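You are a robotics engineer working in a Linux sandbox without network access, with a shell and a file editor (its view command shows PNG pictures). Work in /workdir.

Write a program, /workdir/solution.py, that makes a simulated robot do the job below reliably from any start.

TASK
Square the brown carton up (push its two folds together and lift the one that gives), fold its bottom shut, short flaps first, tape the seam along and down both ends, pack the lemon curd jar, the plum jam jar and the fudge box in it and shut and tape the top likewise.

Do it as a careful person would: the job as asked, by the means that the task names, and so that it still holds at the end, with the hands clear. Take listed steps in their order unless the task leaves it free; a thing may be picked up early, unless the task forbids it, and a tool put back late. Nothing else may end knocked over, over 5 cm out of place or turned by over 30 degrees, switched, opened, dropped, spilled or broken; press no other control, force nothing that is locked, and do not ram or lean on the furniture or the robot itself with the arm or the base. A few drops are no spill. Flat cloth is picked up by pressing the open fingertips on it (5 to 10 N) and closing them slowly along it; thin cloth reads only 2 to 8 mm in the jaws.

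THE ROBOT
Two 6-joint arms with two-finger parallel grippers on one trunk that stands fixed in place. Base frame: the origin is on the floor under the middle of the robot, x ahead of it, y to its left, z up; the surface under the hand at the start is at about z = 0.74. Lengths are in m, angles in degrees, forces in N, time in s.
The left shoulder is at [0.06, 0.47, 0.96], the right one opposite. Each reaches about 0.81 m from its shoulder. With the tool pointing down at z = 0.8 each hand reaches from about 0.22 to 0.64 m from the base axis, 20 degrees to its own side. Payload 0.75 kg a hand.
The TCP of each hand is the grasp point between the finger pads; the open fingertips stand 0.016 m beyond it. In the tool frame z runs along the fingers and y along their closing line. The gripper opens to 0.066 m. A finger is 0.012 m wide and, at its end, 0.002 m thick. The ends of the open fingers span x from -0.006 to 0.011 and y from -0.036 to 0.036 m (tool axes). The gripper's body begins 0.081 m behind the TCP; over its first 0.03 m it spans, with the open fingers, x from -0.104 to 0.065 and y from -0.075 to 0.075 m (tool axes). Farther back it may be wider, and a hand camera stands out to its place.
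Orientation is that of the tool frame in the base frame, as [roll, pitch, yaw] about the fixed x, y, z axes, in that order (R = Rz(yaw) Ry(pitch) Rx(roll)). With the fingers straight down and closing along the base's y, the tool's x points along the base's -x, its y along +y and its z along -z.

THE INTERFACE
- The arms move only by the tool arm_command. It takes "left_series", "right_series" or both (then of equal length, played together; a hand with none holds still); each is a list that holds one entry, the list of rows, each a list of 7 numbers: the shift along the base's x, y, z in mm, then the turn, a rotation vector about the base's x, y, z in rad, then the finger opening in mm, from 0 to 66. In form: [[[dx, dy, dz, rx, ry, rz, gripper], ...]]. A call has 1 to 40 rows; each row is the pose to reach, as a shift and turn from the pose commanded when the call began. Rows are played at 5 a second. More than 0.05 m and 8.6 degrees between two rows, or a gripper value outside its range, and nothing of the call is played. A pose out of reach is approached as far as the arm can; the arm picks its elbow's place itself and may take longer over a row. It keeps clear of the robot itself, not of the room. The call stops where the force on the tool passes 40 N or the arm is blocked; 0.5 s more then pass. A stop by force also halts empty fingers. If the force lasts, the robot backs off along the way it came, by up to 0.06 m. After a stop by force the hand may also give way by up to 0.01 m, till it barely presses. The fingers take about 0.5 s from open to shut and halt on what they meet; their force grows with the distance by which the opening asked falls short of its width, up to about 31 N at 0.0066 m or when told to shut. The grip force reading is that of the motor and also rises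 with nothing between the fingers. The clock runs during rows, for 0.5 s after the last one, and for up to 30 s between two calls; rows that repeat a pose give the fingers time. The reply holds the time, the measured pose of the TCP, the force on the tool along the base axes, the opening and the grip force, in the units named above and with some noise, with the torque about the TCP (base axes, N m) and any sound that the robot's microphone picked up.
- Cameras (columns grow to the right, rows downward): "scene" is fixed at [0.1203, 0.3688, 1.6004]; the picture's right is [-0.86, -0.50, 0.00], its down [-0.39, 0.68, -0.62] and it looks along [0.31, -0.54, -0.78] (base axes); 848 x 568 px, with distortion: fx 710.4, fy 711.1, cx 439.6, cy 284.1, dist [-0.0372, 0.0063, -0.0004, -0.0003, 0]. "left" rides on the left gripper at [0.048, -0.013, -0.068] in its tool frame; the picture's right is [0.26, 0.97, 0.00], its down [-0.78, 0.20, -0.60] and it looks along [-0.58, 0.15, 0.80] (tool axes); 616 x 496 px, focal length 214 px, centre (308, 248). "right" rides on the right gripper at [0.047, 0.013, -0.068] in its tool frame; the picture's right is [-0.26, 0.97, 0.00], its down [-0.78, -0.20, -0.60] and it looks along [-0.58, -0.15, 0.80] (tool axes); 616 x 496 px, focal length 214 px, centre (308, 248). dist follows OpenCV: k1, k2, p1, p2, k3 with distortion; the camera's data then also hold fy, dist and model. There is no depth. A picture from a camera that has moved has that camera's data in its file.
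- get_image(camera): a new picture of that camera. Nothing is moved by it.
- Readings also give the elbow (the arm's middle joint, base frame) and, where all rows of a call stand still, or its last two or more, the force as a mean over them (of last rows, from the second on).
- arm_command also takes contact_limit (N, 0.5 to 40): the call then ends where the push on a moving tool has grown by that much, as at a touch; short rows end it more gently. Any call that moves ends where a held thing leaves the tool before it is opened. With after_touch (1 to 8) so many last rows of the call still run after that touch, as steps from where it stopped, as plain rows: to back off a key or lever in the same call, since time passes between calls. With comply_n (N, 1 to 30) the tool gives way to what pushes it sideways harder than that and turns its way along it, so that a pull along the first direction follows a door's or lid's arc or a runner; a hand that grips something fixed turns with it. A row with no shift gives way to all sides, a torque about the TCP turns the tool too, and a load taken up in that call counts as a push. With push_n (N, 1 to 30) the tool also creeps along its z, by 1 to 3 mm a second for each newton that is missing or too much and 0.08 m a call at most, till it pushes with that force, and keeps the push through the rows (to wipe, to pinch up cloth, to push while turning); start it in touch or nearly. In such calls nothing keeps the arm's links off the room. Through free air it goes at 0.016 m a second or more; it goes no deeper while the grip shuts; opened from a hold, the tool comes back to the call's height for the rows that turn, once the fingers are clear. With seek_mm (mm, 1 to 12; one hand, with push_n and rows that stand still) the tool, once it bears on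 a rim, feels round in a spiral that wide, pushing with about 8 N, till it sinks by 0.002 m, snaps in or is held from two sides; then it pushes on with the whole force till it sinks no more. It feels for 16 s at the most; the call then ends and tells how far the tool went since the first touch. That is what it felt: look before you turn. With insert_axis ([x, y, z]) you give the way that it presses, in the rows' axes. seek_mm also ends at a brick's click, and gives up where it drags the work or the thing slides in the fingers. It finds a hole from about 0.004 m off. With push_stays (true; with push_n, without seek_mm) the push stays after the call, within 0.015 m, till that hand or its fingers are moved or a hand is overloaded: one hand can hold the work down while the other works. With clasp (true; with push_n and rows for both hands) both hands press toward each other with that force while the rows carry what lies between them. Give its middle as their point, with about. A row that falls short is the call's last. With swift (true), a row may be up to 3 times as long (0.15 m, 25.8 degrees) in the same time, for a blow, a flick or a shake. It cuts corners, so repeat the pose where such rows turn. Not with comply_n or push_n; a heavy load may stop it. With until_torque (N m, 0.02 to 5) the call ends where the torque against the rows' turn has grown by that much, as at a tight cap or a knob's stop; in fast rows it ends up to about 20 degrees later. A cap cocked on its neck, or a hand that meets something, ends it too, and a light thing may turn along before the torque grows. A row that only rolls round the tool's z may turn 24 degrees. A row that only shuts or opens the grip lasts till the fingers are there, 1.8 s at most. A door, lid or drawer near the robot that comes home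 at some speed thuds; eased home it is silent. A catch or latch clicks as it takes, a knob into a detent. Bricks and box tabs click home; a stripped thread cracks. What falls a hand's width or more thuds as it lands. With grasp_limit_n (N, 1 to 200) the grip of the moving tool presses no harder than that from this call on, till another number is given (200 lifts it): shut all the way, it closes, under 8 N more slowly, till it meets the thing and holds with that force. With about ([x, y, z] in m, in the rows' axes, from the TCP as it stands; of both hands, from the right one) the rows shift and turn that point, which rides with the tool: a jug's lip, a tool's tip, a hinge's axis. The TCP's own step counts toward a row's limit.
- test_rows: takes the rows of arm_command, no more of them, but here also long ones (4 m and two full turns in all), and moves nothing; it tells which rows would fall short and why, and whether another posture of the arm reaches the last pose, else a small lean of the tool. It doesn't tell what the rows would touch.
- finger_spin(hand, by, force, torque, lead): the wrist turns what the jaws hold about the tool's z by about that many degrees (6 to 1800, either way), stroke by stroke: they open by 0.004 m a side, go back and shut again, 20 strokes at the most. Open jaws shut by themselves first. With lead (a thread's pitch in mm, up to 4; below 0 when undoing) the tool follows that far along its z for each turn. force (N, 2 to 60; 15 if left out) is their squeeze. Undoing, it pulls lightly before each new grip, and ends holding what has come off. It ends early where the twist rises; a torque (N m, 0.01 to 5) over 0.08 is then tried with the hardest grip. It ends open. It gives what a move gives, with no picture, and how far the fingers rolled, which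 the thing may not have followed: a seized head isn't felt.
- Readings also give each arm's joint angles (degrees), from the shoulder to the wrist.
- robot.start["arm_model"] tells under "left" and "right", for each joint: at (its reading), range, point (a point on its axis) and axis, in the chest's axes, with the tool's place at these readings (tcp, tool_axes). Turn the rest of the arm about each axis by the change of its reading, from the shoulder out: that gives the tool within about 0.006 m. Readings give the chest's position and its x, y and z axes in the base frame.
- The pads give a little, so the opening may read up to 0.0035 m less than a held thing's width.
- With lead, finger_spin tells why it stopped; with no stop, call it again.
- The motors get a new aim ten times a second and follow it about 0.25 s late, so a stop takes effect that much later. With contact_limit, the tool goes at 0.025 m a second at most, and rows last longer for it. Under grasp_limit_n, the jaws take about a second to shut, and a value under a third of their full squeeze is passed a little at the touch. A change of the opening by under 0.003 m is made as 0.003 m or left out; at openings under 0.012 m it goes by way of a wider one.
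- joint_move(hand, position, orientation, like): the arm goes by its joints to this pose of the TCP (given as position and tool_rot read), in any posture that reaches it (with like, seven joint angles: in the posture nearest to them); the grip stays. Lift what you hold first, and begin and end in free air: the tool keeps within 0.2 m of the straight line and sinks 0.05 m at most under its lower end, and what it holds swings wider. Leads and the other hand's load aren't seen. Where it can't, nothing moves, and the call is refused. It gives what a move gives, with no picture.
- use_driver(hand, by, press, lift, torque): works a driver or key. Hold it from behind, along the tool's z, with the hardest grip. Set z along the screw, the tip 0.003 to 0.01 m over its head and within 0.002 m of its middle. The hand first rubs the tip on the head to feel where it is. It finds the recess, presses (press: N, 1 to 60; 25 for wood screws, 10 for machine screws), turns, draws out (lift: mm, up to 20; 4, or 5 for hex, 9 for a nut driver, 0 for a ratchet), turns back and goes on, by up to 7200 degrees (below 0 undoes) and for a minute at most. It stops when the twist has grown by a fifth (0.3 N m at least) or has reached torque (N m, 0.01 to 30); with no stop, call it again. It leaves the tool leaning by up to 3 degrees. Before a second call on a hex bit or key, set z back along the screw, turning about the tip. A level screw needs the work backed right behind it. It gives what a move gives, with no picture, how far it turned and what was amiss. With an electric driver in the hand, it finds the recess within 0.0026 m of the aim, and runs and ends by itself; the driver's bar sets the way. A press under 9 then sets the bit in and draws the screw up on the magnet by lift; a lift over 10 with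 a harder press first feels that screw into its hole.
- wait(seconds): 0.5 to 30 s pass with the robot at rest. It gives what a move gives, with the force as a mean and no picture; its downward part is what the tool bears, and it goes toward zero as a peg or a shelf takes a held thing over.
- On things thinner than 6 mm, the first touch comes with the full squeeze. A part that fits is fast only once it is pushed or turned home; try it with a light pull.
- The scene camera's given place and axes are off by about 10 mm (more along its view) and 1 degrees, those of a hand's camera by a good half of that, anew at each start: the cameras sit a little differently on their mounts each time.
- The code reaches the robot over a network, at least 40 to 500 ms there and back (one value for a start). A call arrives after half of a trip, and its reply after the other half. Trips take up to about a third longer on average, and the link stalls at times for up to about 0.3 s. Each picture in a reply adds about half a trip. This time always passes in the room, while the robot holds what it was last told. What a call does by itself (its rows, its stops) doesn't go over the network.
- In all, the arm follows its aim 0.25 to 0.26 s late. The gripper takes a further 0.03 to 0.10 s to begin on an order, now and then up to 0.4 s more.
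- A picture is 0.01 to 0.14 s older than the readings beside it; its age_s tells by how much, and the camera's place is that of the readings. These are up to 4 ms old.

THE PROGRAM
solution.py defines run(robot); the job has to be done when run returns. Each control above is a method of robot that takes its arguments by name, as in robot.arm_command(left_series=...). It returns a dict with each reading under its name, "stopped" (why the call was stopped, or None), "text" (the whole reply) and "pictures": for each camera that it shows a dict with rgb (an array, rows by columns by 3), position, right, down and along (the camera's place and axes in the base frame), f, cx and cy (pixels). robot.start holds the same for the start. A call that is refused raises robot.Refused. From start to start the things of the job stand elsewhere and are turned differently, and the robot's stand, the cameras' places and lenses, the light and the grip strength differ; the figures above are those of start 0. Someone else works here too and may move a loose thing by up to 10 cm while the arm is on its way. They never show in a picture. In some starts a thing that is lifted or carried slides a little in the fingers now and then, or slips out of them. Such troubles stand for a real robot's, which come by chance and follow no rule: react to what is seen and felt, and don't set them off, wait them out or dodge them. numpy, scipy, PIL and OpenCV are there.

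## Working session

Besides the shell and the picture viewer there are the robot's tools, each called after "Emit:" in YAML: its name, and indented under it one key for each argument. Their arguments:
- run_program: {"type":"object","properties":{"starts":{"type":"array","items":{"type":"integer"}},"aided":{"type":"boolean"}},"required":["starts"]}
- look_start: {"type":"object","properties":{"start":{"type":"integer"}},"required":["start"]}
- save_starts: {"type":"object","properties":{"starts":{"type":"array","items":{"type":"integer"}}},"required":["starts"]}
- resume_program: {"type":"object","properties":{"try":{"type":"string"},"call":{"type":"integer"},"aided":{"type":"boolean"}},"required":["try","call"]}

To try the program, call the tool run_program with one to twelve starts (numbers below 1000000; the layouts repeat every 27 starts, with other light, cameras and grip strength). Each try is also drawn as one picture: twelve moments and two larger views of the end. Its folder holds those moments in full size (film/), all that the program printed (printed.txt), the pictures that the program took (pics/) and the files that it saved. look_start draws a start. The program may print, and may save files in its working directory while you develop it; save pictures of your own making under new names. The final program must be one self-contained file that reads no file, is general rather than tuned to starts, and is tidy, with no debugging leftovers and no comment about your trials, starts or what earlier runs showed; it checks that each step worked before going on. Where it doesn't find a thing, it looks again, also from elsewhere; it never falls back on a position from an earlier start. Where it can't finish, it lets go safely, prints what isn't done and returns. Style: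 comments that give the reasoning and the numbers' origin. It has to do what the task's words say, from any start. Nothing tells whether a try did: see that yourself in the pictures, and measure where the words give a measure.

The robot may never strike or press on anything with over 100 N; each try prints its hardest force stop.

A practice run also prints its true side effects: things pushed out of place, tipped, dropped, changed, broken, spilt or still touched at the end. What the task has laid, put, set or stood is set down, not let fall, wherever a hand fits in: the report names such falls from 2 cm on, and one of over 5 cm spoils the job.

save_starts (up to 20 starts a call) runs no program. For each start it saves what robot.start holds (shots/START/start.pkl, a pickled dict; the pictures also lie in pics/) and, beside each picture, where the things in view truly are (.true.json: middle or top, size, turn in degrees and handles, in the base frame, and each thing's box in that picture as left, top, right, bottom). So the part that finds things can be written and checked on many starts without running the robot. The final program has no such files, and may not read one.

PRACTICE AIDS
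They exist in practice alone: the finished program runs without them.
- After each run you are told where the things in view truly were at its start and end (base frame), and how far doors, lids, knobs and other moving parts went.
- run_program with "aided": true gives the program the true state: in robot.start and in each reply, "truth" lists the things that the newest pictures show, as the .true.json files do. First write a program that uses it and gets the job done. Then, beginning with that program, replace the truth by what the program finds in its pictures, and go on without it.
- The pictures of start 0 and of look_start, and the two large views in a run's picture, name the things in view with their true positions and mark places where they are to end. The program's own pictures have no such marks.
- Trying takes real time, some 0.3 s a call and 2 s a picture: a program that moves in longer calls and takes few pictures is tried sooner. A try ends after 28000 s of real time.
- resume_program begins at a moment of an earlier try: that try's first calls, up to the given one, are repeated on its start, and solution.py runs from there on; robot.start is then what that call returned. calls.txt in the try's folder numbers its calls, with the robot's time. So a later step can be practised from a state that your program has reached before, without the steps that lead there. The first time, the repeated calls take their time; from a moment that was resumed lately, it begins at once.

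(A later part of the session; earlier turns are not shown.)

```bash
cd /workdir && sed -n '/live from here/,$p' runs/068_start11/out.txt | cut -c1-190 | head -150
```

```text
======== live from here
[187] shut_long_flaps:828 r [ 340 -136  907] e[ 7  2 13] F[ 2 -1 10] w66 l [392  -6 941] e[ 2 -1  4] F[ 2 -3  4] w2  C[0.365, -0.16, 0.864] y-23 t90 bbf=1 fbf=90 lbf=97 lw=87 rbf=96 btf=2 
[188] let_go:850 l [392  -6 942] e[2 0 4] F[-2  3  0] w30  C[0.365, -0.16, 0.864] y-23 t90 bbf=1 fbf=90 lbf=97 lw=87 rbf=96 btf=2 
[189] let_go:851 l [ 380   52 1022] e[ 4 -3 -5] F[  6 -10   1] w30  C[0.365, -0.16, 0.864] y-23 t90 fbf=90 lbf=97 lw=87 bbf=1 rbf=96 btf=2 
[190] shut_long_flaps:831 l [ 416   48 1031] e[ 2 -2  5] F[-5  2  0] w50  C[0.365, -0.16, 0.864] y-23 t90 fbf=90 lbf=97 lw=87 bbf=1 rbf=96 btf=2 
[191] shut_long_flaps:833 l [374 -48 925] e[ 4 -2 16] F[ 2 -1  8] w50 r [ 340 -135  907] e[ 7  3 14] F[ 0 -2 11] w66  C[0.365, -0.159, 0.864] y-23 t90 fbf=90 bbf=90 lbf=97 lw=87 rbf=96 ftf=-
[192] shut_long_flaps:835 l [360 -82 921] e[ 8 -8 50] F[-3  5 26] w50  C[0.365, -0.159, 0.864] y-23 t90 lbf=100 fbf=91 bbf=88 lw=87 rbf=96 btf=2 
[193] shut_long_flaps:837 r [ 298 -232 1016] e[3 4 2] F[4 3 1] w66  C[0.364, -0.162, 0.864] y-23 t90 lbf=102 fbf=91 bbf=89 lw=87 rbf=96 ftf=1 
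[196] t=304.5 look ('gun',) 
     gun [0.549, -0.487, 0.769] -13.0 0
[199] t=306.3 look ('gun',) 
     gun [0.549, -0.487, 0.769] -13.0 0
[206] t=313.5 look ('held',) 
     grip [ 0.045 -0.016  0.031] [ -6.101 -41.909  -0.283]
[207] tape est [ 426. -339.   25.] true [ 425. -338.   25.] lean 59 box [ 1. -1.] M 0.08 LF 25 q6 76
[208] tape est [ 301. -293.   28.] true [ 307. -288.   24.] lean 11 box [ 1. -1.] M 0.12 LF 25 q6 52
[209] tape est [151. -95.  29.] true [158. -88.  24.] lean 13 box [ 1. -1.] M 0.08 LF 25 q6 52
[210] tape est [151.   2. -24.] true [158.   9. -28.] lean 13 box [ 1. -1.] M 0.32 LF 24 q6 42
[213] t=322.7 look ('both', 'taped') 
     grip [ 0.044 -0.015  0.037] [ -1.283 -41.918  -1.445]
[214] roll(np.float64(0.13125), np.float64(-0.052), 10) est [135.   8. -46.] true [133.   8. -47.] lean 10 box [0. 0.] M -0.01 LF 25 q6 43
[215] roll(np.float64(0.12834205347874794), np.float64(-0.056585236657276106), 10) est [130.  -1. -62.] true [129.  -1. -63.] lean 9 box [0. 0.] M 0.22 LF 24 q6 42
[216] roll(np.float64(0.12955644094728794), np.float64(-0.0487186300827093), 10) est [129.  -2. -58.] true [129.  -2. -59.] lean 9 box [0. 0.] M 0.10 LF 25 q6 44
[217] roll(np.float64(0.13150442036522683), np.float64(-0.04367318641983521), 10) est [131.  -0. -49.] true [130.  -1. -51.] lean 9 box [0. 0.] M 0.07 LF 26 q6 44
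[218] roll(0.11925, -0.052, 10, -3.5, 0) est [113.   4. -50.] true [121.   3. -52.] lean 8 box [0. 0.] M -0.95 LF 26 q6 45
[219] roll(0.11925, -0.04, 10, -3.5, -2) est [108.   2. -44.] true [122.   5. -46.] lean 9 box [0. 0.] M -0.88 LF 25 q6 46 rip
[220] roll(0.11925, -0.02, 10, -1.5, -2) est [111.   7. -25.] true [121.  11. -27.] lean 10 box [0. 0.] M -0.16 LF 25 q6 48
[221] roll(0.11925, 0, 10, -1.5, -2) est [111.   7.  -5.] true [122.  11.  -7.] lean 10 box [0. 0.] M -0.14 LF 25 q6 51
[222] roll(0.11925, 0.018, 12, -1.5) est [108.   6.   8.] true [114.   9.   6.] lean 10 box [0. 0.] M -0.03 LF 24 q6 52
[223] roll(np.float64(0.10099999999999999), np.float64(0.0175), 15) est [106.   7.  15.] true [110.  12.  14.] lean 16 box [0. 0.] M 0.25 LF 25 q6 47
[224] roll(np.float64(0.09706751524784585), np.float64(0.0195182964356707), 15) est [103.   0.  17.] true [107.   4.  16.] lean 16 box [0. 0.] M 0.25 LF 24 q6 47
[225] roll(np.float64(0.09706751524784585), 0.0125, 15, 0, 4) est [105.   1.  14.] true [110.   7.  13.] lean 17 box [0. 0.] M 0.02 LF 25 q6 46
[226] roll(0.04, 0.0125, 25, -2.5, 4) est [20.  9. 10.] true [28. 12. 11.] lean 21 box [0. 0.] M -0.22 LF 25 q6 36 rip rip rip
[227] roll(0.04, 0.0125, 25, 0, 3) est [35.  4.  9.] true [41.  8. 11.] lean 24 box [0. 0.] M 0.29 LF 25 q6 35
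[228] tape est [36.  4.  9.] true [43.  8. 12.] lean 25 box [0. 0.] M 0.28 LF 22 q6 35
[229] roll(-0.02, 0.0125, 38, -2.5, 4) est [-49.  10.   4.] true [-41.  14.  12.] lean 33 box [-0.  2.] M -0.10 LF 23 q6 37 rip rip
[230] roll(-0.05, 0.0125, 48, -2.5, 4) est [-82.  11.   1.] true [-77.  17.  12.] lean 42 box [-1.  2.] M 0.09 LF 22 q6 46
[231] roll(-0.105, 0.0125, 58, -2.5, 4) est [-137.    2.  -17.] true [-136.   12.   -5.] lean 49 box [-1.  2.] M 0.49 LF 23 q6 60 rip
[232] roll(np.float64(-0.12925), np.float64(-0.02142936658191511), 58) est [-123.    4.  -10.] true [-123.   14.    3.] lean 60 box [-1.  2.] M 0.56 LF 22 q6 65
[233] roll(np.float64(-0.13441806236880083), np.float64(-0.03018806991555953), 58) est [-127.    3.  -15.] true [-128.   14.   -2.] lean 60 box [-1.  2.] M 0.53 LF 22 q6 65
[234] roll(np.float64(-0.1360439652458163), np.float64(-0.035428254692256744), 58) est [-129.    1.  -20.] true [-130.   11.   -7.] lean 60 box [-1.  2.] M 0.54 LF 22 q6 65
[235] roll(np.float64(-0.1260439652458163), np.float64(-0.035428254692256744), 58, 4, 0) est [-94.   2.   1.] true [-97.  12.  12.] lean 66 box [-1.  2.] M 0.51 LF 22 q6 66
[236] roll(np.float64(-0.1260439652458163), np.float64(-0.05042825469225675), 58, 4, 2) est [-88.   3.  -7.] true [-88.  15.  11.] lean 70 box [-1.  2.] M -0.88 LF 21 q6 66 rip
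[237] roll(np.float64(-0.1260439652458163), np.float64(-0.06542825469225676), 58, 4, 2) est [-87.   3. -17.] true [-83.  17.  12.] lean 75 box [-1.  2.] M -1.13 LF 22 q6 66
[238] roll(np.float64(-0.1260439652458163), np.float64(-0.08042825469225676), 58, 4, 2) est [-85.   6. -22.] true [-80.  16.  10.] lean 78 box [-1.  2.] M -1.63 LF 21 q6 66
[239] roll(np.float64(-0.1260439652458163), np.float64(-0.08042825469225676), 46, 1) est [-94.  16. -31.] true [-73.  15.  11.] lean 69 box [-0.  2.] M -1.75 LF 22 q6 54 rip
[240] roll(np.float64(-0.1260439652458163), np.float64(-0.08042825469225676), 40, 1) est [-90.  17. -29.] true [-63.  14.  13.] lean 64 box [-0.  2.] M -1.85 LF 23 q6 49
[241] roll(np.float64(-0.1260439652458163), np.float64(-0.08042825469225676), 35, 1) est [-89.  20. -30.] true [-55.  10.  13.] lean 60 box [-0.  2.] M -1.86 LF 22 q6 43 rip
[242] roll(np.float64(-0.1260439652458163), np.float64(-0.08042825469225676), 30, 1) est [-87.  20. -29.] true [-46.   9.  12.] lean 57 box [-0.  2.] M -1.95 LF 22 q6 38
[243] tape est [ -43. -193.  128.] true [ -37. -206.  130.] lean 30 box [-0.  1.] M 0.23 LF 22 q6 65 rip snap
[244] tape est [ -44. -193.  127.] true [ -38. -204.  129.] lean 30 box [-0.  1.] M 0.19 LF -3 q6 65
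[253] t=393.0 look ('gun',) 
     gun [0.557, -0.483, 0.769] -12.0 0
[254] quarter_turn:685 l [ 463   56 1004] e[ 1 -3  2] F[-9  4  1] w0 r [ 338 -242  999] e[5 2 1] F[ 6  1 -5] w56  C[0.364, -0.162, 0.864] y-23 t90 fbf=90 bbf=90 lbf=97 rbf=96 lw=87 
[255] quarter_turn:686 l [463  56 926] e[ 1 -2  7] F[ 1 -1  3] w0 r [ 333 -243  921] e[0 1 5] F[-4 -1  4] w56  C[0.364, -0.162, 0.864] y-23 t90 fbf=90 bbf=90 lbf=97 rbf=96 lw=87 
[258] t=402.1 look ('box', 'taped') C[0.364, -0.162, 0.864] y-23 t90 fbf=90 bbf=90 lbf=97 rbf=96 lw=87 
[259] quarter_turn:688 l [439  -2 892] e[4 4 3] F[-6  6  2] w0 r [ 363 -180  890] e[ 2 -2  4] F[-4 -4  5] w56  C[0.369, -0.158, 0.864] y-23 t90 bbf=90 fbf=90 lbf=97 rbf=96 lw=87 
[260] quarter_turn:689 l [439  -2 892] e[35 26  1] F[-3 15  2] w0 r [ 364 -180  890] e[ 7 -8  2] F[ -8 -12   8] w56  C[0.37, -0.158, 0.864] y-23 t90 bbf=90 fbf=90 lbf=97 rbf=96 lw=87 
[261] quarter_turn:691 l [439  -2 909] e[ 34  24 -16] F[14  2 -6] w0 r [ 366 -181  919] e[10 -7 -3] F[ 0 -6 -8] w56  C[0.372, -0.161, 0.892] y-22 t94 bbf=90 fbf=90 lbf=97 rbf=96 lw=87 
[262] t=407.2 look ('lifted', 'taped') C[0.372, -0.161, 0.892] y-22 t94 bbf=90 fbf=90 lbf=97 rbf=96 lw=87 
[263] quarter_turn:700 l [395  17 896] e[32 18 11] F[4 6 5] w0 r [ 311 -157  889] e[ 2 -2  5] F[-6 -8  8] w55  C[0.336, -0.142, 0.863] y-20 t88 bbf=90 fbf=90 lbf=97 rbf=96 ftf=7 lw=87 
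[264] quarter_turn:701 l [394  17 856] e[31 18 14] F[-1 12  8] w0 r [ 311 -158  848] e[ 2 -3  5] F[-6 -9  9] w55  C[0.333, -0.143, 0.864] y-22 t90 bbf=90 fbf=90 lbf=97 lw=87 rbf=96 
[265] quarter_turn:702 l [410  62 850] e[ 0 -1 -8] F[ 8 -4 -6] w0 r [ 291 -202  857] e[3 3 0] F[ 2  1 -9] w56  C[0.333, -0.143, 0.864] y-22 t90 fbf=90 bbf=90 lbf=97 lw=87 rbf=96 
[266] quarter_turn:686 l [459  58 908] e[ 0 -2  4] F[-8  3  2] w0 r [ 322 -238  902] e[0 2 0] F[-2  0 -6] w56  C[0.333, -0.143, 0.864] y-22 t90 bbf=90 fbf=90 rbf=96 lbf=97 lw=87 
[269] t=415.9 look ('box', 'on end') C[0.333, -0.143, 0.864] y-22 t90 bbf=90 fbf=90 rbf=96 lbf=97 lw=87 
[270] quarter_turn:688 l [427   7 876] e[2 3 3] F[-6  5  4] w0 r [ 348 -170  876] e[ 0 -1  5] F[-3 -4  4] w56  C[0.335, -0.141, 0.864] y-22 t90 fbf=90 bbf=90 rbf=96 lbf=97 lw=87 
[271] quarter_turn:689 l [429   6 876] e[33 25  1] F[ 1 12  1] w0 r [ 349 -169  876] e[ 2 -5  2] F[ -7 -11   3] w56  C[0.336, -0.14, 0.864] y-23 t90 fbf=90 bbf=90 rbf=96 lbf=97 lw=87 
[272] quarter_turn:691 l [431   6 898] e[ 34  23 -12] F[15  2 -6] w0 r [ 347 -167  904] e[ 2 -1 -5] F[-1 -5 -8] w56  C[0.334, -0.138, 0.891] y-25 t92 fbf=90 bbf=90 rbf=96 lbf=97 lw=87 
[273] t=420.8 look ('lifted', 'on end') C[0.333, -0.138, 0.891] y-25 t92 fbf=90 bbf=90 rbf=96 lbf=97 lw=87 
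[274] quarter_turn:700 l [413   9 862] e[33 21 12] F[-2 12  9] w0 r [ 329 -166  858] e[ 3 -5  6] F[ -7 -12  10] w55  C[0.341, -0.147, 0.864] y-21 t90 bbf=90 fbf=90 lbf=97 rbf=95 lw=87 
[275] quarter_turn:701 l [413  10 821] e[33 22 14] F[-2 13 10] w0 r [ 332 -167  817] e[ 6 -6  7] F[ -6 -10  10] w55  C[0.342, -0.147, 0.864] y-21 t90 bbf=90 fbf=90 lbf=97 lw=87 rbf=95 
[276] quarter_turn:702 l [428  53 815] e[-1  0 -9] F[ 9 -6 -6] w0 r [ 308 -210  823] e[3 2 0] F[ 2  1 -7] w56  C[0.341, -0.147, 0.864] y-21 t90 fbf=90 bbf=90 lbf=97 lw=87 rbf=95 
[278] spread_long_flaps:872 l [415  -1 968] e[  2  -1 -10] F[ 8 -9 -1] w66 r [ 335 -168  983] e[-1 -2  0] F[-4 -4 -1] w66  C[0.341, -0.147, 0.864] y-21 t90 bbf=90 fbf=90 rbf=95 lbf=97 lw=87 
[281] t=435.6 look ('box', 'upright') C[0.341, -0.147, 0.864] y-21 t90 bbf=90 fbf=90 rbf=95 lbf=97 lw=87 
[282] TROUBLE in ['spread_long_flaps', 'work'] 876 stopped in row 15 (right hand): the force on the tool passed its limit at 45 N (the readings are from after the stop); the commanded pose i
[282] spread_long_flaps:876 l [421  80 876] e[0 0 0] F[-3  2 -3] w66 r [ 311 -190  918] e[0 0 0] F[-3 -3  2] w66  C[0.335, -0.164, 0.863] y-21 t85 fbf=90 lbf=96 btf=-1 rbf=95 bbf=90 ftf=4 lw
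Traceback (most recent call last):
  File "solution.py", line 1261, in run
    try: _run(REC)
         ~~~~^^^^^
  File "solution.py", line 1094, in run
    Job(robot).work()
    ~~~~~~~~~~~~~~~^^
  File "solution.py", line 1083, in work
    self.spread_long_flaps()
    ~~~~~~~~~~~~~~~~~~~~~~^^
  File "solution.py", line 876, in spread_long_flaps
    arms.go(0.08, **together([poses(*step) for step in way]))
    ~~~~~~~^^^^^^^^^^^^^^^^^^^^^^^^^^^^^^^^^^^^^^^^^^^^^^^^^^
  File "solution.py", line 235, in go
    self.play({hand: way[first:first + 40] for hand, way in rows.items()})
    ~~~~~~~~~^^^^^^^^^^^^^^^^^^^^^^^^^^^^^^^^^^^^^^^^^^^^^^^^^^^^^^^^^^^^^
  File "solution.py", line 1191, in _traced
    try: _play(s,rows,**kw)
         ~~~~~^^^^^^^^^^^^^
  File "solution.py", line 257, in play
    raise Trouble(stop or "a pose was out of reach")
<run_path>.Trouble: stopped in row 15 (right hand): the force on the tool passed its limit at 45 N (the readings are from after the stop); the commanded pose is now the measured one
```

```bash
cd /workdir && ls && ls dev src && wc -l src/*.py dev/*.py && cat dev/b.sh && cat dev/tr
```

```text
__pycache__
dev
pics
runs
shots
solution.py
src
start0
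v
dev:
b.sh
base.py
calls.py
dry.py
e1.py
e10.py
e11.py
e12.py
e2.py
e3.py
e4.py
e5.py
e6.py
e7.py
e7_straddle.py
e8.py
e9.py
f1.py
fitk.py
g1.py
harness.py
last.sh
lib0.py
lk.py
mk.sh
mock.py
mockr.py
mont.py
plan.py
r.sh
see.sh
top.py
tr
trace.py
truth_eyes.py
tt.py
viz.py
zoom.py

src:
a_head.py
b_arms.py
c_things.py
d_job.py
    81 src/a_head.py
   225 src/b_arms.py
    63 src/c_things.py
   725 src/d_job.py
    20 dev/base.py
     8 dev/calls.py
    61 dev/dry.py
    25 dev/e1.py
    27 dev/e10.py
    40 dev/e11.py
    28 dev/e12.py
    36 dev/e2.py
    46 dev/e3.py
    17 dev/e4.py
    47 dev/e5.py
    35 dev/e6.py
    41 dev/e7.py
    44 dev/e7_straddle.py
    50 dev/e8.py
    42 dev/e9.py
    80 dev/f1.py
    16 dev/fitk.py
    51 dev/g1.py
    53 dev/harness.py
   188 dev/lib0.py
    10 dev/lk.py
    49 dev/mock.py
    11 dev/mockr.py
    19 dev/mont.py
    18 dev/plan.py
    16 dev/top.py
    28 dev/trace.py
    86 dev/truth_eyes.py
     7 dev/tt.py
    11 dev/viz.py
    10 dev/zoom.py
  2314 total
#!/bin/bash
# b.sh "trace names" [try call] : practice build
cd /workdir
( cat src/[a-d]_*.py dev/truth_eyes.py dev/trace.py; echo "TRACE=set('$1'.split())"; [ -f dev/extra.py ] && cat dev/extra.py; if [ -n "$2" ]; then echo "RESUME=('$2',$3)"; else echo "RESUME=None"; fi; cat dev/harness.py ) > solution.py
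python3 -m py_compile solution.py
slide_flat square_up quarter_turn crease shut_long_flaps tape pack spread_long_flaps draw_nearer turn_to_work_place
```

```bash
cd /workdir && cat src/a_head.py src/b_arms.py src/c_things.py
```

```text
"""Square up a flat carton, tape its bottom, pack three goods, and tape its top.

The order of work:
  1. The goods wait on the free table beyond the tape gun, so that both hands have room.
  2. The flat carton is slid to where both arms reach its folds, and squared up.
  3. It is stood bottom up; the bottom is shut, short flaps first, and taped.
  4. It is turned over and packed; the top is shut and taped, and the gun is put back.

Lengths are in m, angles in degrees, forces in N and finger openings in mm. A pose is
(position, rotation matrix). For the carton, u runs along its length and n = Z x u.
"""
import re

import cv2
import numpy as np
from scipy.spatial.transform import Rotation

X, Y, Z = np.eye(3)
TABLE = 0.74
SIDE = {"left": 1, "right": -1}


class Trouble(Exception):
    """A step did not work out. Whoever catches this looks again and retries, or gives up."""


# ---------------------------------------------------------------- geometry

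def cosd(angle):
    return np.cos(np.radians(angle))


def sind(angle):
    return np.sin(np.radians(angle))


def unit(v):
    return np.asarray(v, float) / np.linalg.norm(v)


def heading(yaw):
    return np.array([cosd(yaw), sind(yaw), 0.0])


def yaw_of(v):
    return np.degrees(np.arctan2(v[1], v[0]))


def wrap(angle, period=360):
    return (angle + period / 2) % period - period / 2


def level(p, z=0.0):
    return np.array([p[0], p[1], z])


def from_vector(v):
    return cv2.Rodrigues(np.array(v, float))[0]


def to_vector(R):
    return Rotation.from_matrix(R).as_rotvec()


def about(axis, angle):
    return from_vector(unit(axis) * np.radians(angle))


def frame(z, y):
    """The tool's rotation with the fingers along z and closing as near to y as they can."""
    z = unit(z)
    y = unit(y - z * (y @ z))
    return np.column_stack([np.cross(y, z), y, z])


def slanted(ahead, dip, camera_up):
    """Fingers side by side that point along `ahead` and dip below it by an angle."""
    z = ahead * cosd(dip) - Z * sind(dip)
    return frame(z, np.cross(ahead, Z) * (1 if camera_up else -1))


# ---------------------------------------------------------------- the arms

# The links, from robot.start["arm_model"]. The third joint does not exist on these arms.
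UPPER_ARM, FOREARM, HAND = np.array([0.06, 0, 0.3]), 0.3, 0.1997
LOW = np.array([-175, -104, -1, 2, -175, -105, -175])
HIGH = np.array([175, 70, 1, 178, 175, 126, 175])
# Joint stiffness in N m/rad, from how far the readings trail the command under known loads.
STIFFNESS = np.array([68, 140, 1, 250, 40, 55, 5.0])
# Points on the fingertips' ends, in tool axes: their middle, their rubber pad, and their edge
# on the side away from the camera, which is slippery.
TIP, PAD, EDGE = np.array([[0.0025, 0, 0.016], [0, 0, 0.016], [-0.006, 0, 0.016]])
# The pads' ends grip card only while the fingers lean between -12 and 20 degrees off its normal.
GRIPPING = 6


def shoulder(hand):
    return np.array([0.06, 0.47 * SIDE[hand], 0.96])


def forward(hand, q):
    mirror = -SIDE[hand]
    waist = about(Z, mirror * q[0])
    forearm = waist @ about(Y, q[1] + q[3])
    R = forearm @ about(Z, mirror * q[4]) @ about(Y, q[5]) @ about(Z, mirror * q[6])
    elbow = shoulder(hand) + waist @ about(Y, q[1]) @ UPPER_ARM
    return elbow + FOREARM * forearm[:, 2] + HAND * R[:, 2], R


def inverse(hand, p, R):
    """The joint angles for a pose, with the elbow up and the wrist bent forward."""
    w = p - HAND * R[:, 2] - shoulder(hand)
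    upper = np.linalg.norm(UPPER_ARM)
    bend = (w @ w - upper ** 2 - FOREARM ** 2) / (2 * upper * FOREARM)
    if abs(bend) > 1:
        raise Trouble(f"the {hand} hand cannot reach {np.round(p, 2)}")
    elbow, offset = np.degrees(np.arccos(bend)), yaw_of(UPPER_ARM[[2, 0]])
    lift = (yaw_of([w[2], np.hypot(w[0], w[1])]) - offset
            - yaw_of([upper + FOREARM * bend, FOREARM * sind(elbow)]))
    W = (about(Z, yaw_of(w)) @ about(Y, lift + elbow + offset)).T @ R
    mirror = -SIDE[hand]
    return np.array([mirror * yaw_of(w), lift, 0, elbow + offset, mirror * yaw_of(W[:, 2]),
                     np.degrees(np.arccos(np.clip(W[2, 2], -1, 1))),
                     mirror * yaw_of([-W[2, 0], W[2, 1]])])


def comfort(hand, *poses):
    """The least margin of these poses, up to 30: in degrees from the joints' limits and from
    the straight wrist, where the arm stalls, and in steps of 2 mm from the arm's full stretch
    (0.606 m from shoulder to wrist). A margin of 10 is enough to work with."""
    margins = [30]
    for p, R, *_ in poses:
        margins.append((0.605 - np.linalg.norm(p - HAND * R[:, 2] - shoulder(hand))) / 0.002)
        if margins[-1] > 0:
            q = inverse(hand, p, R)
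            margins += [q[5] - 8, *np.delete(np.minimum(q - LOW, HIGH - q), 2)]
    return min(margins)


def loaded(hand, p, R, force, moment=(0, 0, 0)):
    """The pose to command so that the soft joints push with this force when the tool is at p."""
    q = inverse(hand, p, R)
    give = np.zeros(7)
    for joint in (0, 1, 3, 4, 5, 6):
        p1, R1 = forward(hand, q + 0.01 * np.eye(7)[joint])
        torque = ((p1 - p) @ force + to_vector(R1 @ R.T) @ moment) / np.radians(0.01)
        give[joint] = np.degrees(torque / STIFFNESS[joint])
    return forward(hand, q + give)


def touching(hand, point, R, tip, force=(0, 0, 0)):
    """The pose that puts a point of the fingers on `point`, pushing with a force."""
    return loaded(hand, point - R @ tip, R, np.array(force, float))


def raised(pose, height):
    return pose[0] + height * Z, pose[1]


def swung(hand, pose, yaw):
    """The pose turned with the arm's waist, until the arm points at this yaw."""
    turn = about(Z, yaw - yaw_of(pose[0] - HAND * pose[1][:, 2] - shoulder(hand)))
    return shoulder(hand) + turn @ (pose[0] - shoulder(hand)), turn @ pose[1]


def together(steps):
    """A list of {hand: pose} as {hand: list of poses}."""
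    return {hand: [step[hand] for step in steps] for hand in steps[0]}


class Arms:
    """Moves the hands to poses in the room.

    The hands truly lie some millimetres and degrees from where they are read. `error` holds
    that difference as the pictures last showed it, and every command makes up for it.
    """

    def __init__(self, robot):
        self.robot = robot
        self.reading = robot.start
        self.command = {hand: self.read(hand) for hand in SIDE}
        self.opening = {hand: min(66, self.width(hand)) for hand in SIDE}
        self.error = {hand: (np.zeros(3), np.eye(3)) for hand in SIDE}
        self.holding = dict.fromkeys(SIDE, 0)    # the force that each hand was told to grip with
        self.sounds = []

    def read(self, hand):
        angles = self.reading[hand + "_tool_rot"]
        return (np.array(self.reading[hand + "_position"], float),
                Rotation.from_euler("xyz", angles, degrees=True).as_matrix())

    def width(self, hand):
        return 1000 * self.reading[hand + "_gripper_width"]

    def in_room(self, hand, pose):
        shift, turn = self.error[hand]
        return pose[0] + shift, turn @ pose[1]

    def as_read(self, hand, pose):
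        shift, turn = self.error[hand]
        return pose[0] - shift, turn.T @ pose[1]

    def pose(self, hand):
        """Where the hand has got to."""
        return self.in_room(hand, self.read(hand))

    def point(self, hand, tip):
        """Where a point of the hand, given in tool axes, has got to."""
        p, R = self.pose(hand)
        return p + R @ tip

    def aim(self, hand):
        """Where the hand was last told to go."""
        return self.in_room(hand, self.command[hand])

    def go(self, speed=0.2, turn=40, hold=0, **ways):
        """Moves the named hands in straight lines through poses, which may have the finger
        opening as a third entry. `hold` repeats the last row, to give the fingers time."""
        ways = {hand: way if isinstance(way, list) else [way] for hand, way in ways.items()}
        rows = {hand: [(*self.command[hand], self.opening[hand])] for hand in ways}
        for i in range(max(map(len, ways.values()))):
            legs = {}
            for hand, way in ways.items():
                goal, (p0, R0, opening) = way[min(i, len(way) - 1)], rows[hand][-1]
                p1, R1 = self.as_read(hand, goal)
                legs[hand] = p0, R0, p1 - p0, to_vector(R1 @ R0.T), (*goal, opening)[2]
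            seconds = max(max(np.linalg.norm(leg[2]) / speed,
                              np.degrees(np.linalg.norm(leg[3])) / turn) for leg in legs.values())
            count = max(1, int(np.ceil(5 * seconds - 1e-6)))
            for hand, (p0, R0, shift, spin, opening) in legs.items():
                rows[hand] += [(p0 + f * shift, from_vector(f * spin) @ R0, opening)
                               for f in np.arange(1, count + 1) / count]
        rows = {hand: way[1:] + way[-1:] * hold for hand, way in rows.items()}
        for first in range(0, max(map(len, rows.values())), 40):
            self.play({hand: way[first:first + 40] for hand, way in rows.items()})

    def play(self, rows, **series):
        for hand, way in rows.items():
            p0, R0 = self.command[hand]
            series[hand + "_series"] = [[np.r_[1000 * (p - p0), to_vector(R @ R0.T), opening].tolist()
                                         for p, R, opening in way]]
        try:
            self.reading = self.robot.arm_command(**series)
        except self.robot.Refused as refusal:
            raise Trouble(f"a move was refused: {refusal}")
        for hand, way in rows.items():
            self.command[hand], self.opening[hand] = way[-1][:2], way[-1][2]
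        text = self.reading["text"]
        for line in text.splitlines():
            if line.startswith("heard:"):
                self.sounds += line[6:].replace(",", " ").split()
        stop = self.reading["stopped"]
        if stop or "out of reach" in text:
            # The robot then takes the measured poses as the commanded ones.
            self.command = {hand: self.read(hand) for hand in SIDE}
            if not stop or "left the tool" not in stop or any(self.holding.values()):
                raise Trouble(stop or "a pose was out of reach")
            # Only a flap has got away from between the fingers, as it should.
            done = int(re.search(r"row (\d+)", stop)[1])
            self.play({hand: way[done:] or way[-1:] for hand, way in rows.items()})

    def swing(self, **goals):
        """Moves through free air joint by joint, which keeps clear of the straight wrist and
        of the joints' limits. The tool never dips below the lower end of its way."""
        ends = {hand: (inverse(hand, *self.aim(hand)), inverse(hand, *goal[:2]))
                for hand, goal in goals.items()}
        count = int(max(np.abs(q1 - q0).max() for q0, q1 in ends.values()) / 12) + 1
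        ways = {}
        for hand, (q0, q1) in ends.items():
            floor = min(self.aim(hand)[0][2], goals[hand][0][2])
            poses = [forward(hand, q0 + (q1 - q0) * (i + 1) / count) for i in range(count)]
            ways[hand] = [(level(p, max(p[2], floor)), R, *goals[hand][2:]) for p, R in poses]
        self.go(speed=0.245, turn=42.5, **ways)

    def settle(self, rounds=2, **goals):
        """Takes out what friction and weight leave between the command and the hand."""
        for _ in range(rounds):
            miss = {hand: goal[0] - self.pose(hand)[0] for hand, goal in goals.items()}
            if max(np.linalg.norm(m) for m in miss.values()) < 0.002:
                break
            self.go(speed=0.05, **{hand: (self.aim(hand)[0] + miss[hand], *goal[1:])
                                   for hand, goal in goals.items()})

    def shift(self, speed=0.15, **shifts):
        self.go(speed, **{hand: (self.aim(hand)[0] + shift, self.aim(hand)[1])
                          for hand, shift in shifts.items()})

    def rise(self, height, hands=SIDE):
        """Lifts the hands that are below this height straight up to it."""
        gaps = {hand: height - self.aim(hand)[0][2] for hand in hands}
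        shifts = {hand: gap * Z for hand, gap in gaps.items() if gap > 0.005}
        if shifts:
            self.shift(**shifts)

    def grip(self, hand, force=200):
        """Shuts the fingers, with no more than this force."""
        self.play({hand: [(*self.command[hand], 0)] * 3}, grasp_limit_n=force)
        self.holding[hand] = force

    def release(self, hand, opening=66):
        force, self.holding[hand] = self.holding[hand], 0
        self.play({hand: [(*self.command[hand], opening)] * 3})
        if 0 < force < 200:    # the limit is lifted only once the fingers are off the thing
            self.play({hand: [(*self.command[hand], opening)]}, grasp_limit_n=200)


# ---------------------------------------------------------------- the things

# The carton, from hinge to hinge, and the height of its upper long hinges when it stands on its
# top flaps or on its taped bottom. The short flaps hinge one thickness of card lower.
LENGTH, WIDTH, WALL, FLAP, CARD = 0.21, 0.15, 0.096, 0.075, 0.0035
BOTTOM_UP, UPRIGHT = 0.9125, 0.837
SHORT_MOMENT, LONG_MOMENT = 0.14, 0.22    # N m to fold a flap, from the wrists' readings
# Each good's place in the carton for the TCP, along and across, and how far the tool is tipped.
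PACKING = {"fudge box": (-0.046, 0, 26), "lemon curd jar": (-0.006, 0.034, 0),
           "plum jam jar": (-0.006, -0.034, 0)}
FUDGE_GRIP = 10    # N: the card box bears about 25 N, less than the fingers' full squeeze
# The gun's axes: x from handle to roller, z up as it lies on the table, from its middle.
GUN_GRIP, ROLLER = np.array([-0.05, -0.0174, -0.004]), np.array([0.141, -0.05, 0])
GUN_WEIGHT, PAD_STIFFNESS = 5, 14    # N, and N m/rad with which the pads resist its twisting


class Thing:
    """A rigid thing: where its middle is and how it is turned."""

    def __init__(self, centre, axes, size=(0, 0, 0)):
        self.size = np.array(size, float)
        self.move_to(centre, axes)

    def move_to(self, centre, axes):
        """`axes` is a rotation matrix, or the yaw of a thing that is level."""
        self.centre = np.array(centre, float)
        self.axes = about(Z, axes) if np.isscalar(axes) else axes
        self.yaw = yaw_of(self.axes[:, 0])
        self.u, self.n = heading(self.yaw), heading(self.yaw + 90)

    def carry(self, before, pose):
        """Where a pose goes when it rides along from the thing `before` to this one."""
        turn = self.axes @ before.axes.T
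        return self.centre + turn @ (pose[0] - before.centre), turn @ pose[1]


class Good(Thing):
    @property
    def round(self):
        return self.size[0] == self.size[1]

    @property
    def width(self):
        return self.size[1]

    @property
    def top(self):
        return self.centre[2] + self.size[2] / 2

    def closing_yaws(self):
        return range(0, 360, 15) if self.round else (self.yaw + 90, self.yaw - 90)

    def turn_from(self, other):
        return 0 if self.round else wrap(self.yaw - other.yaw, 180)


class Carton(Thing):
    def distance(self, place):
        """How far a place on the table is from the flat blank."""
        local = self.axes.T @ (level(place) - level(self.centre)) - WIDTH / 2 * X
        return np.linalg.norm(np.maximum(np.abs(local) - ((LENGTH + WIDTH) / 2, WALL / 2 + FLAP, 0), 0))
```

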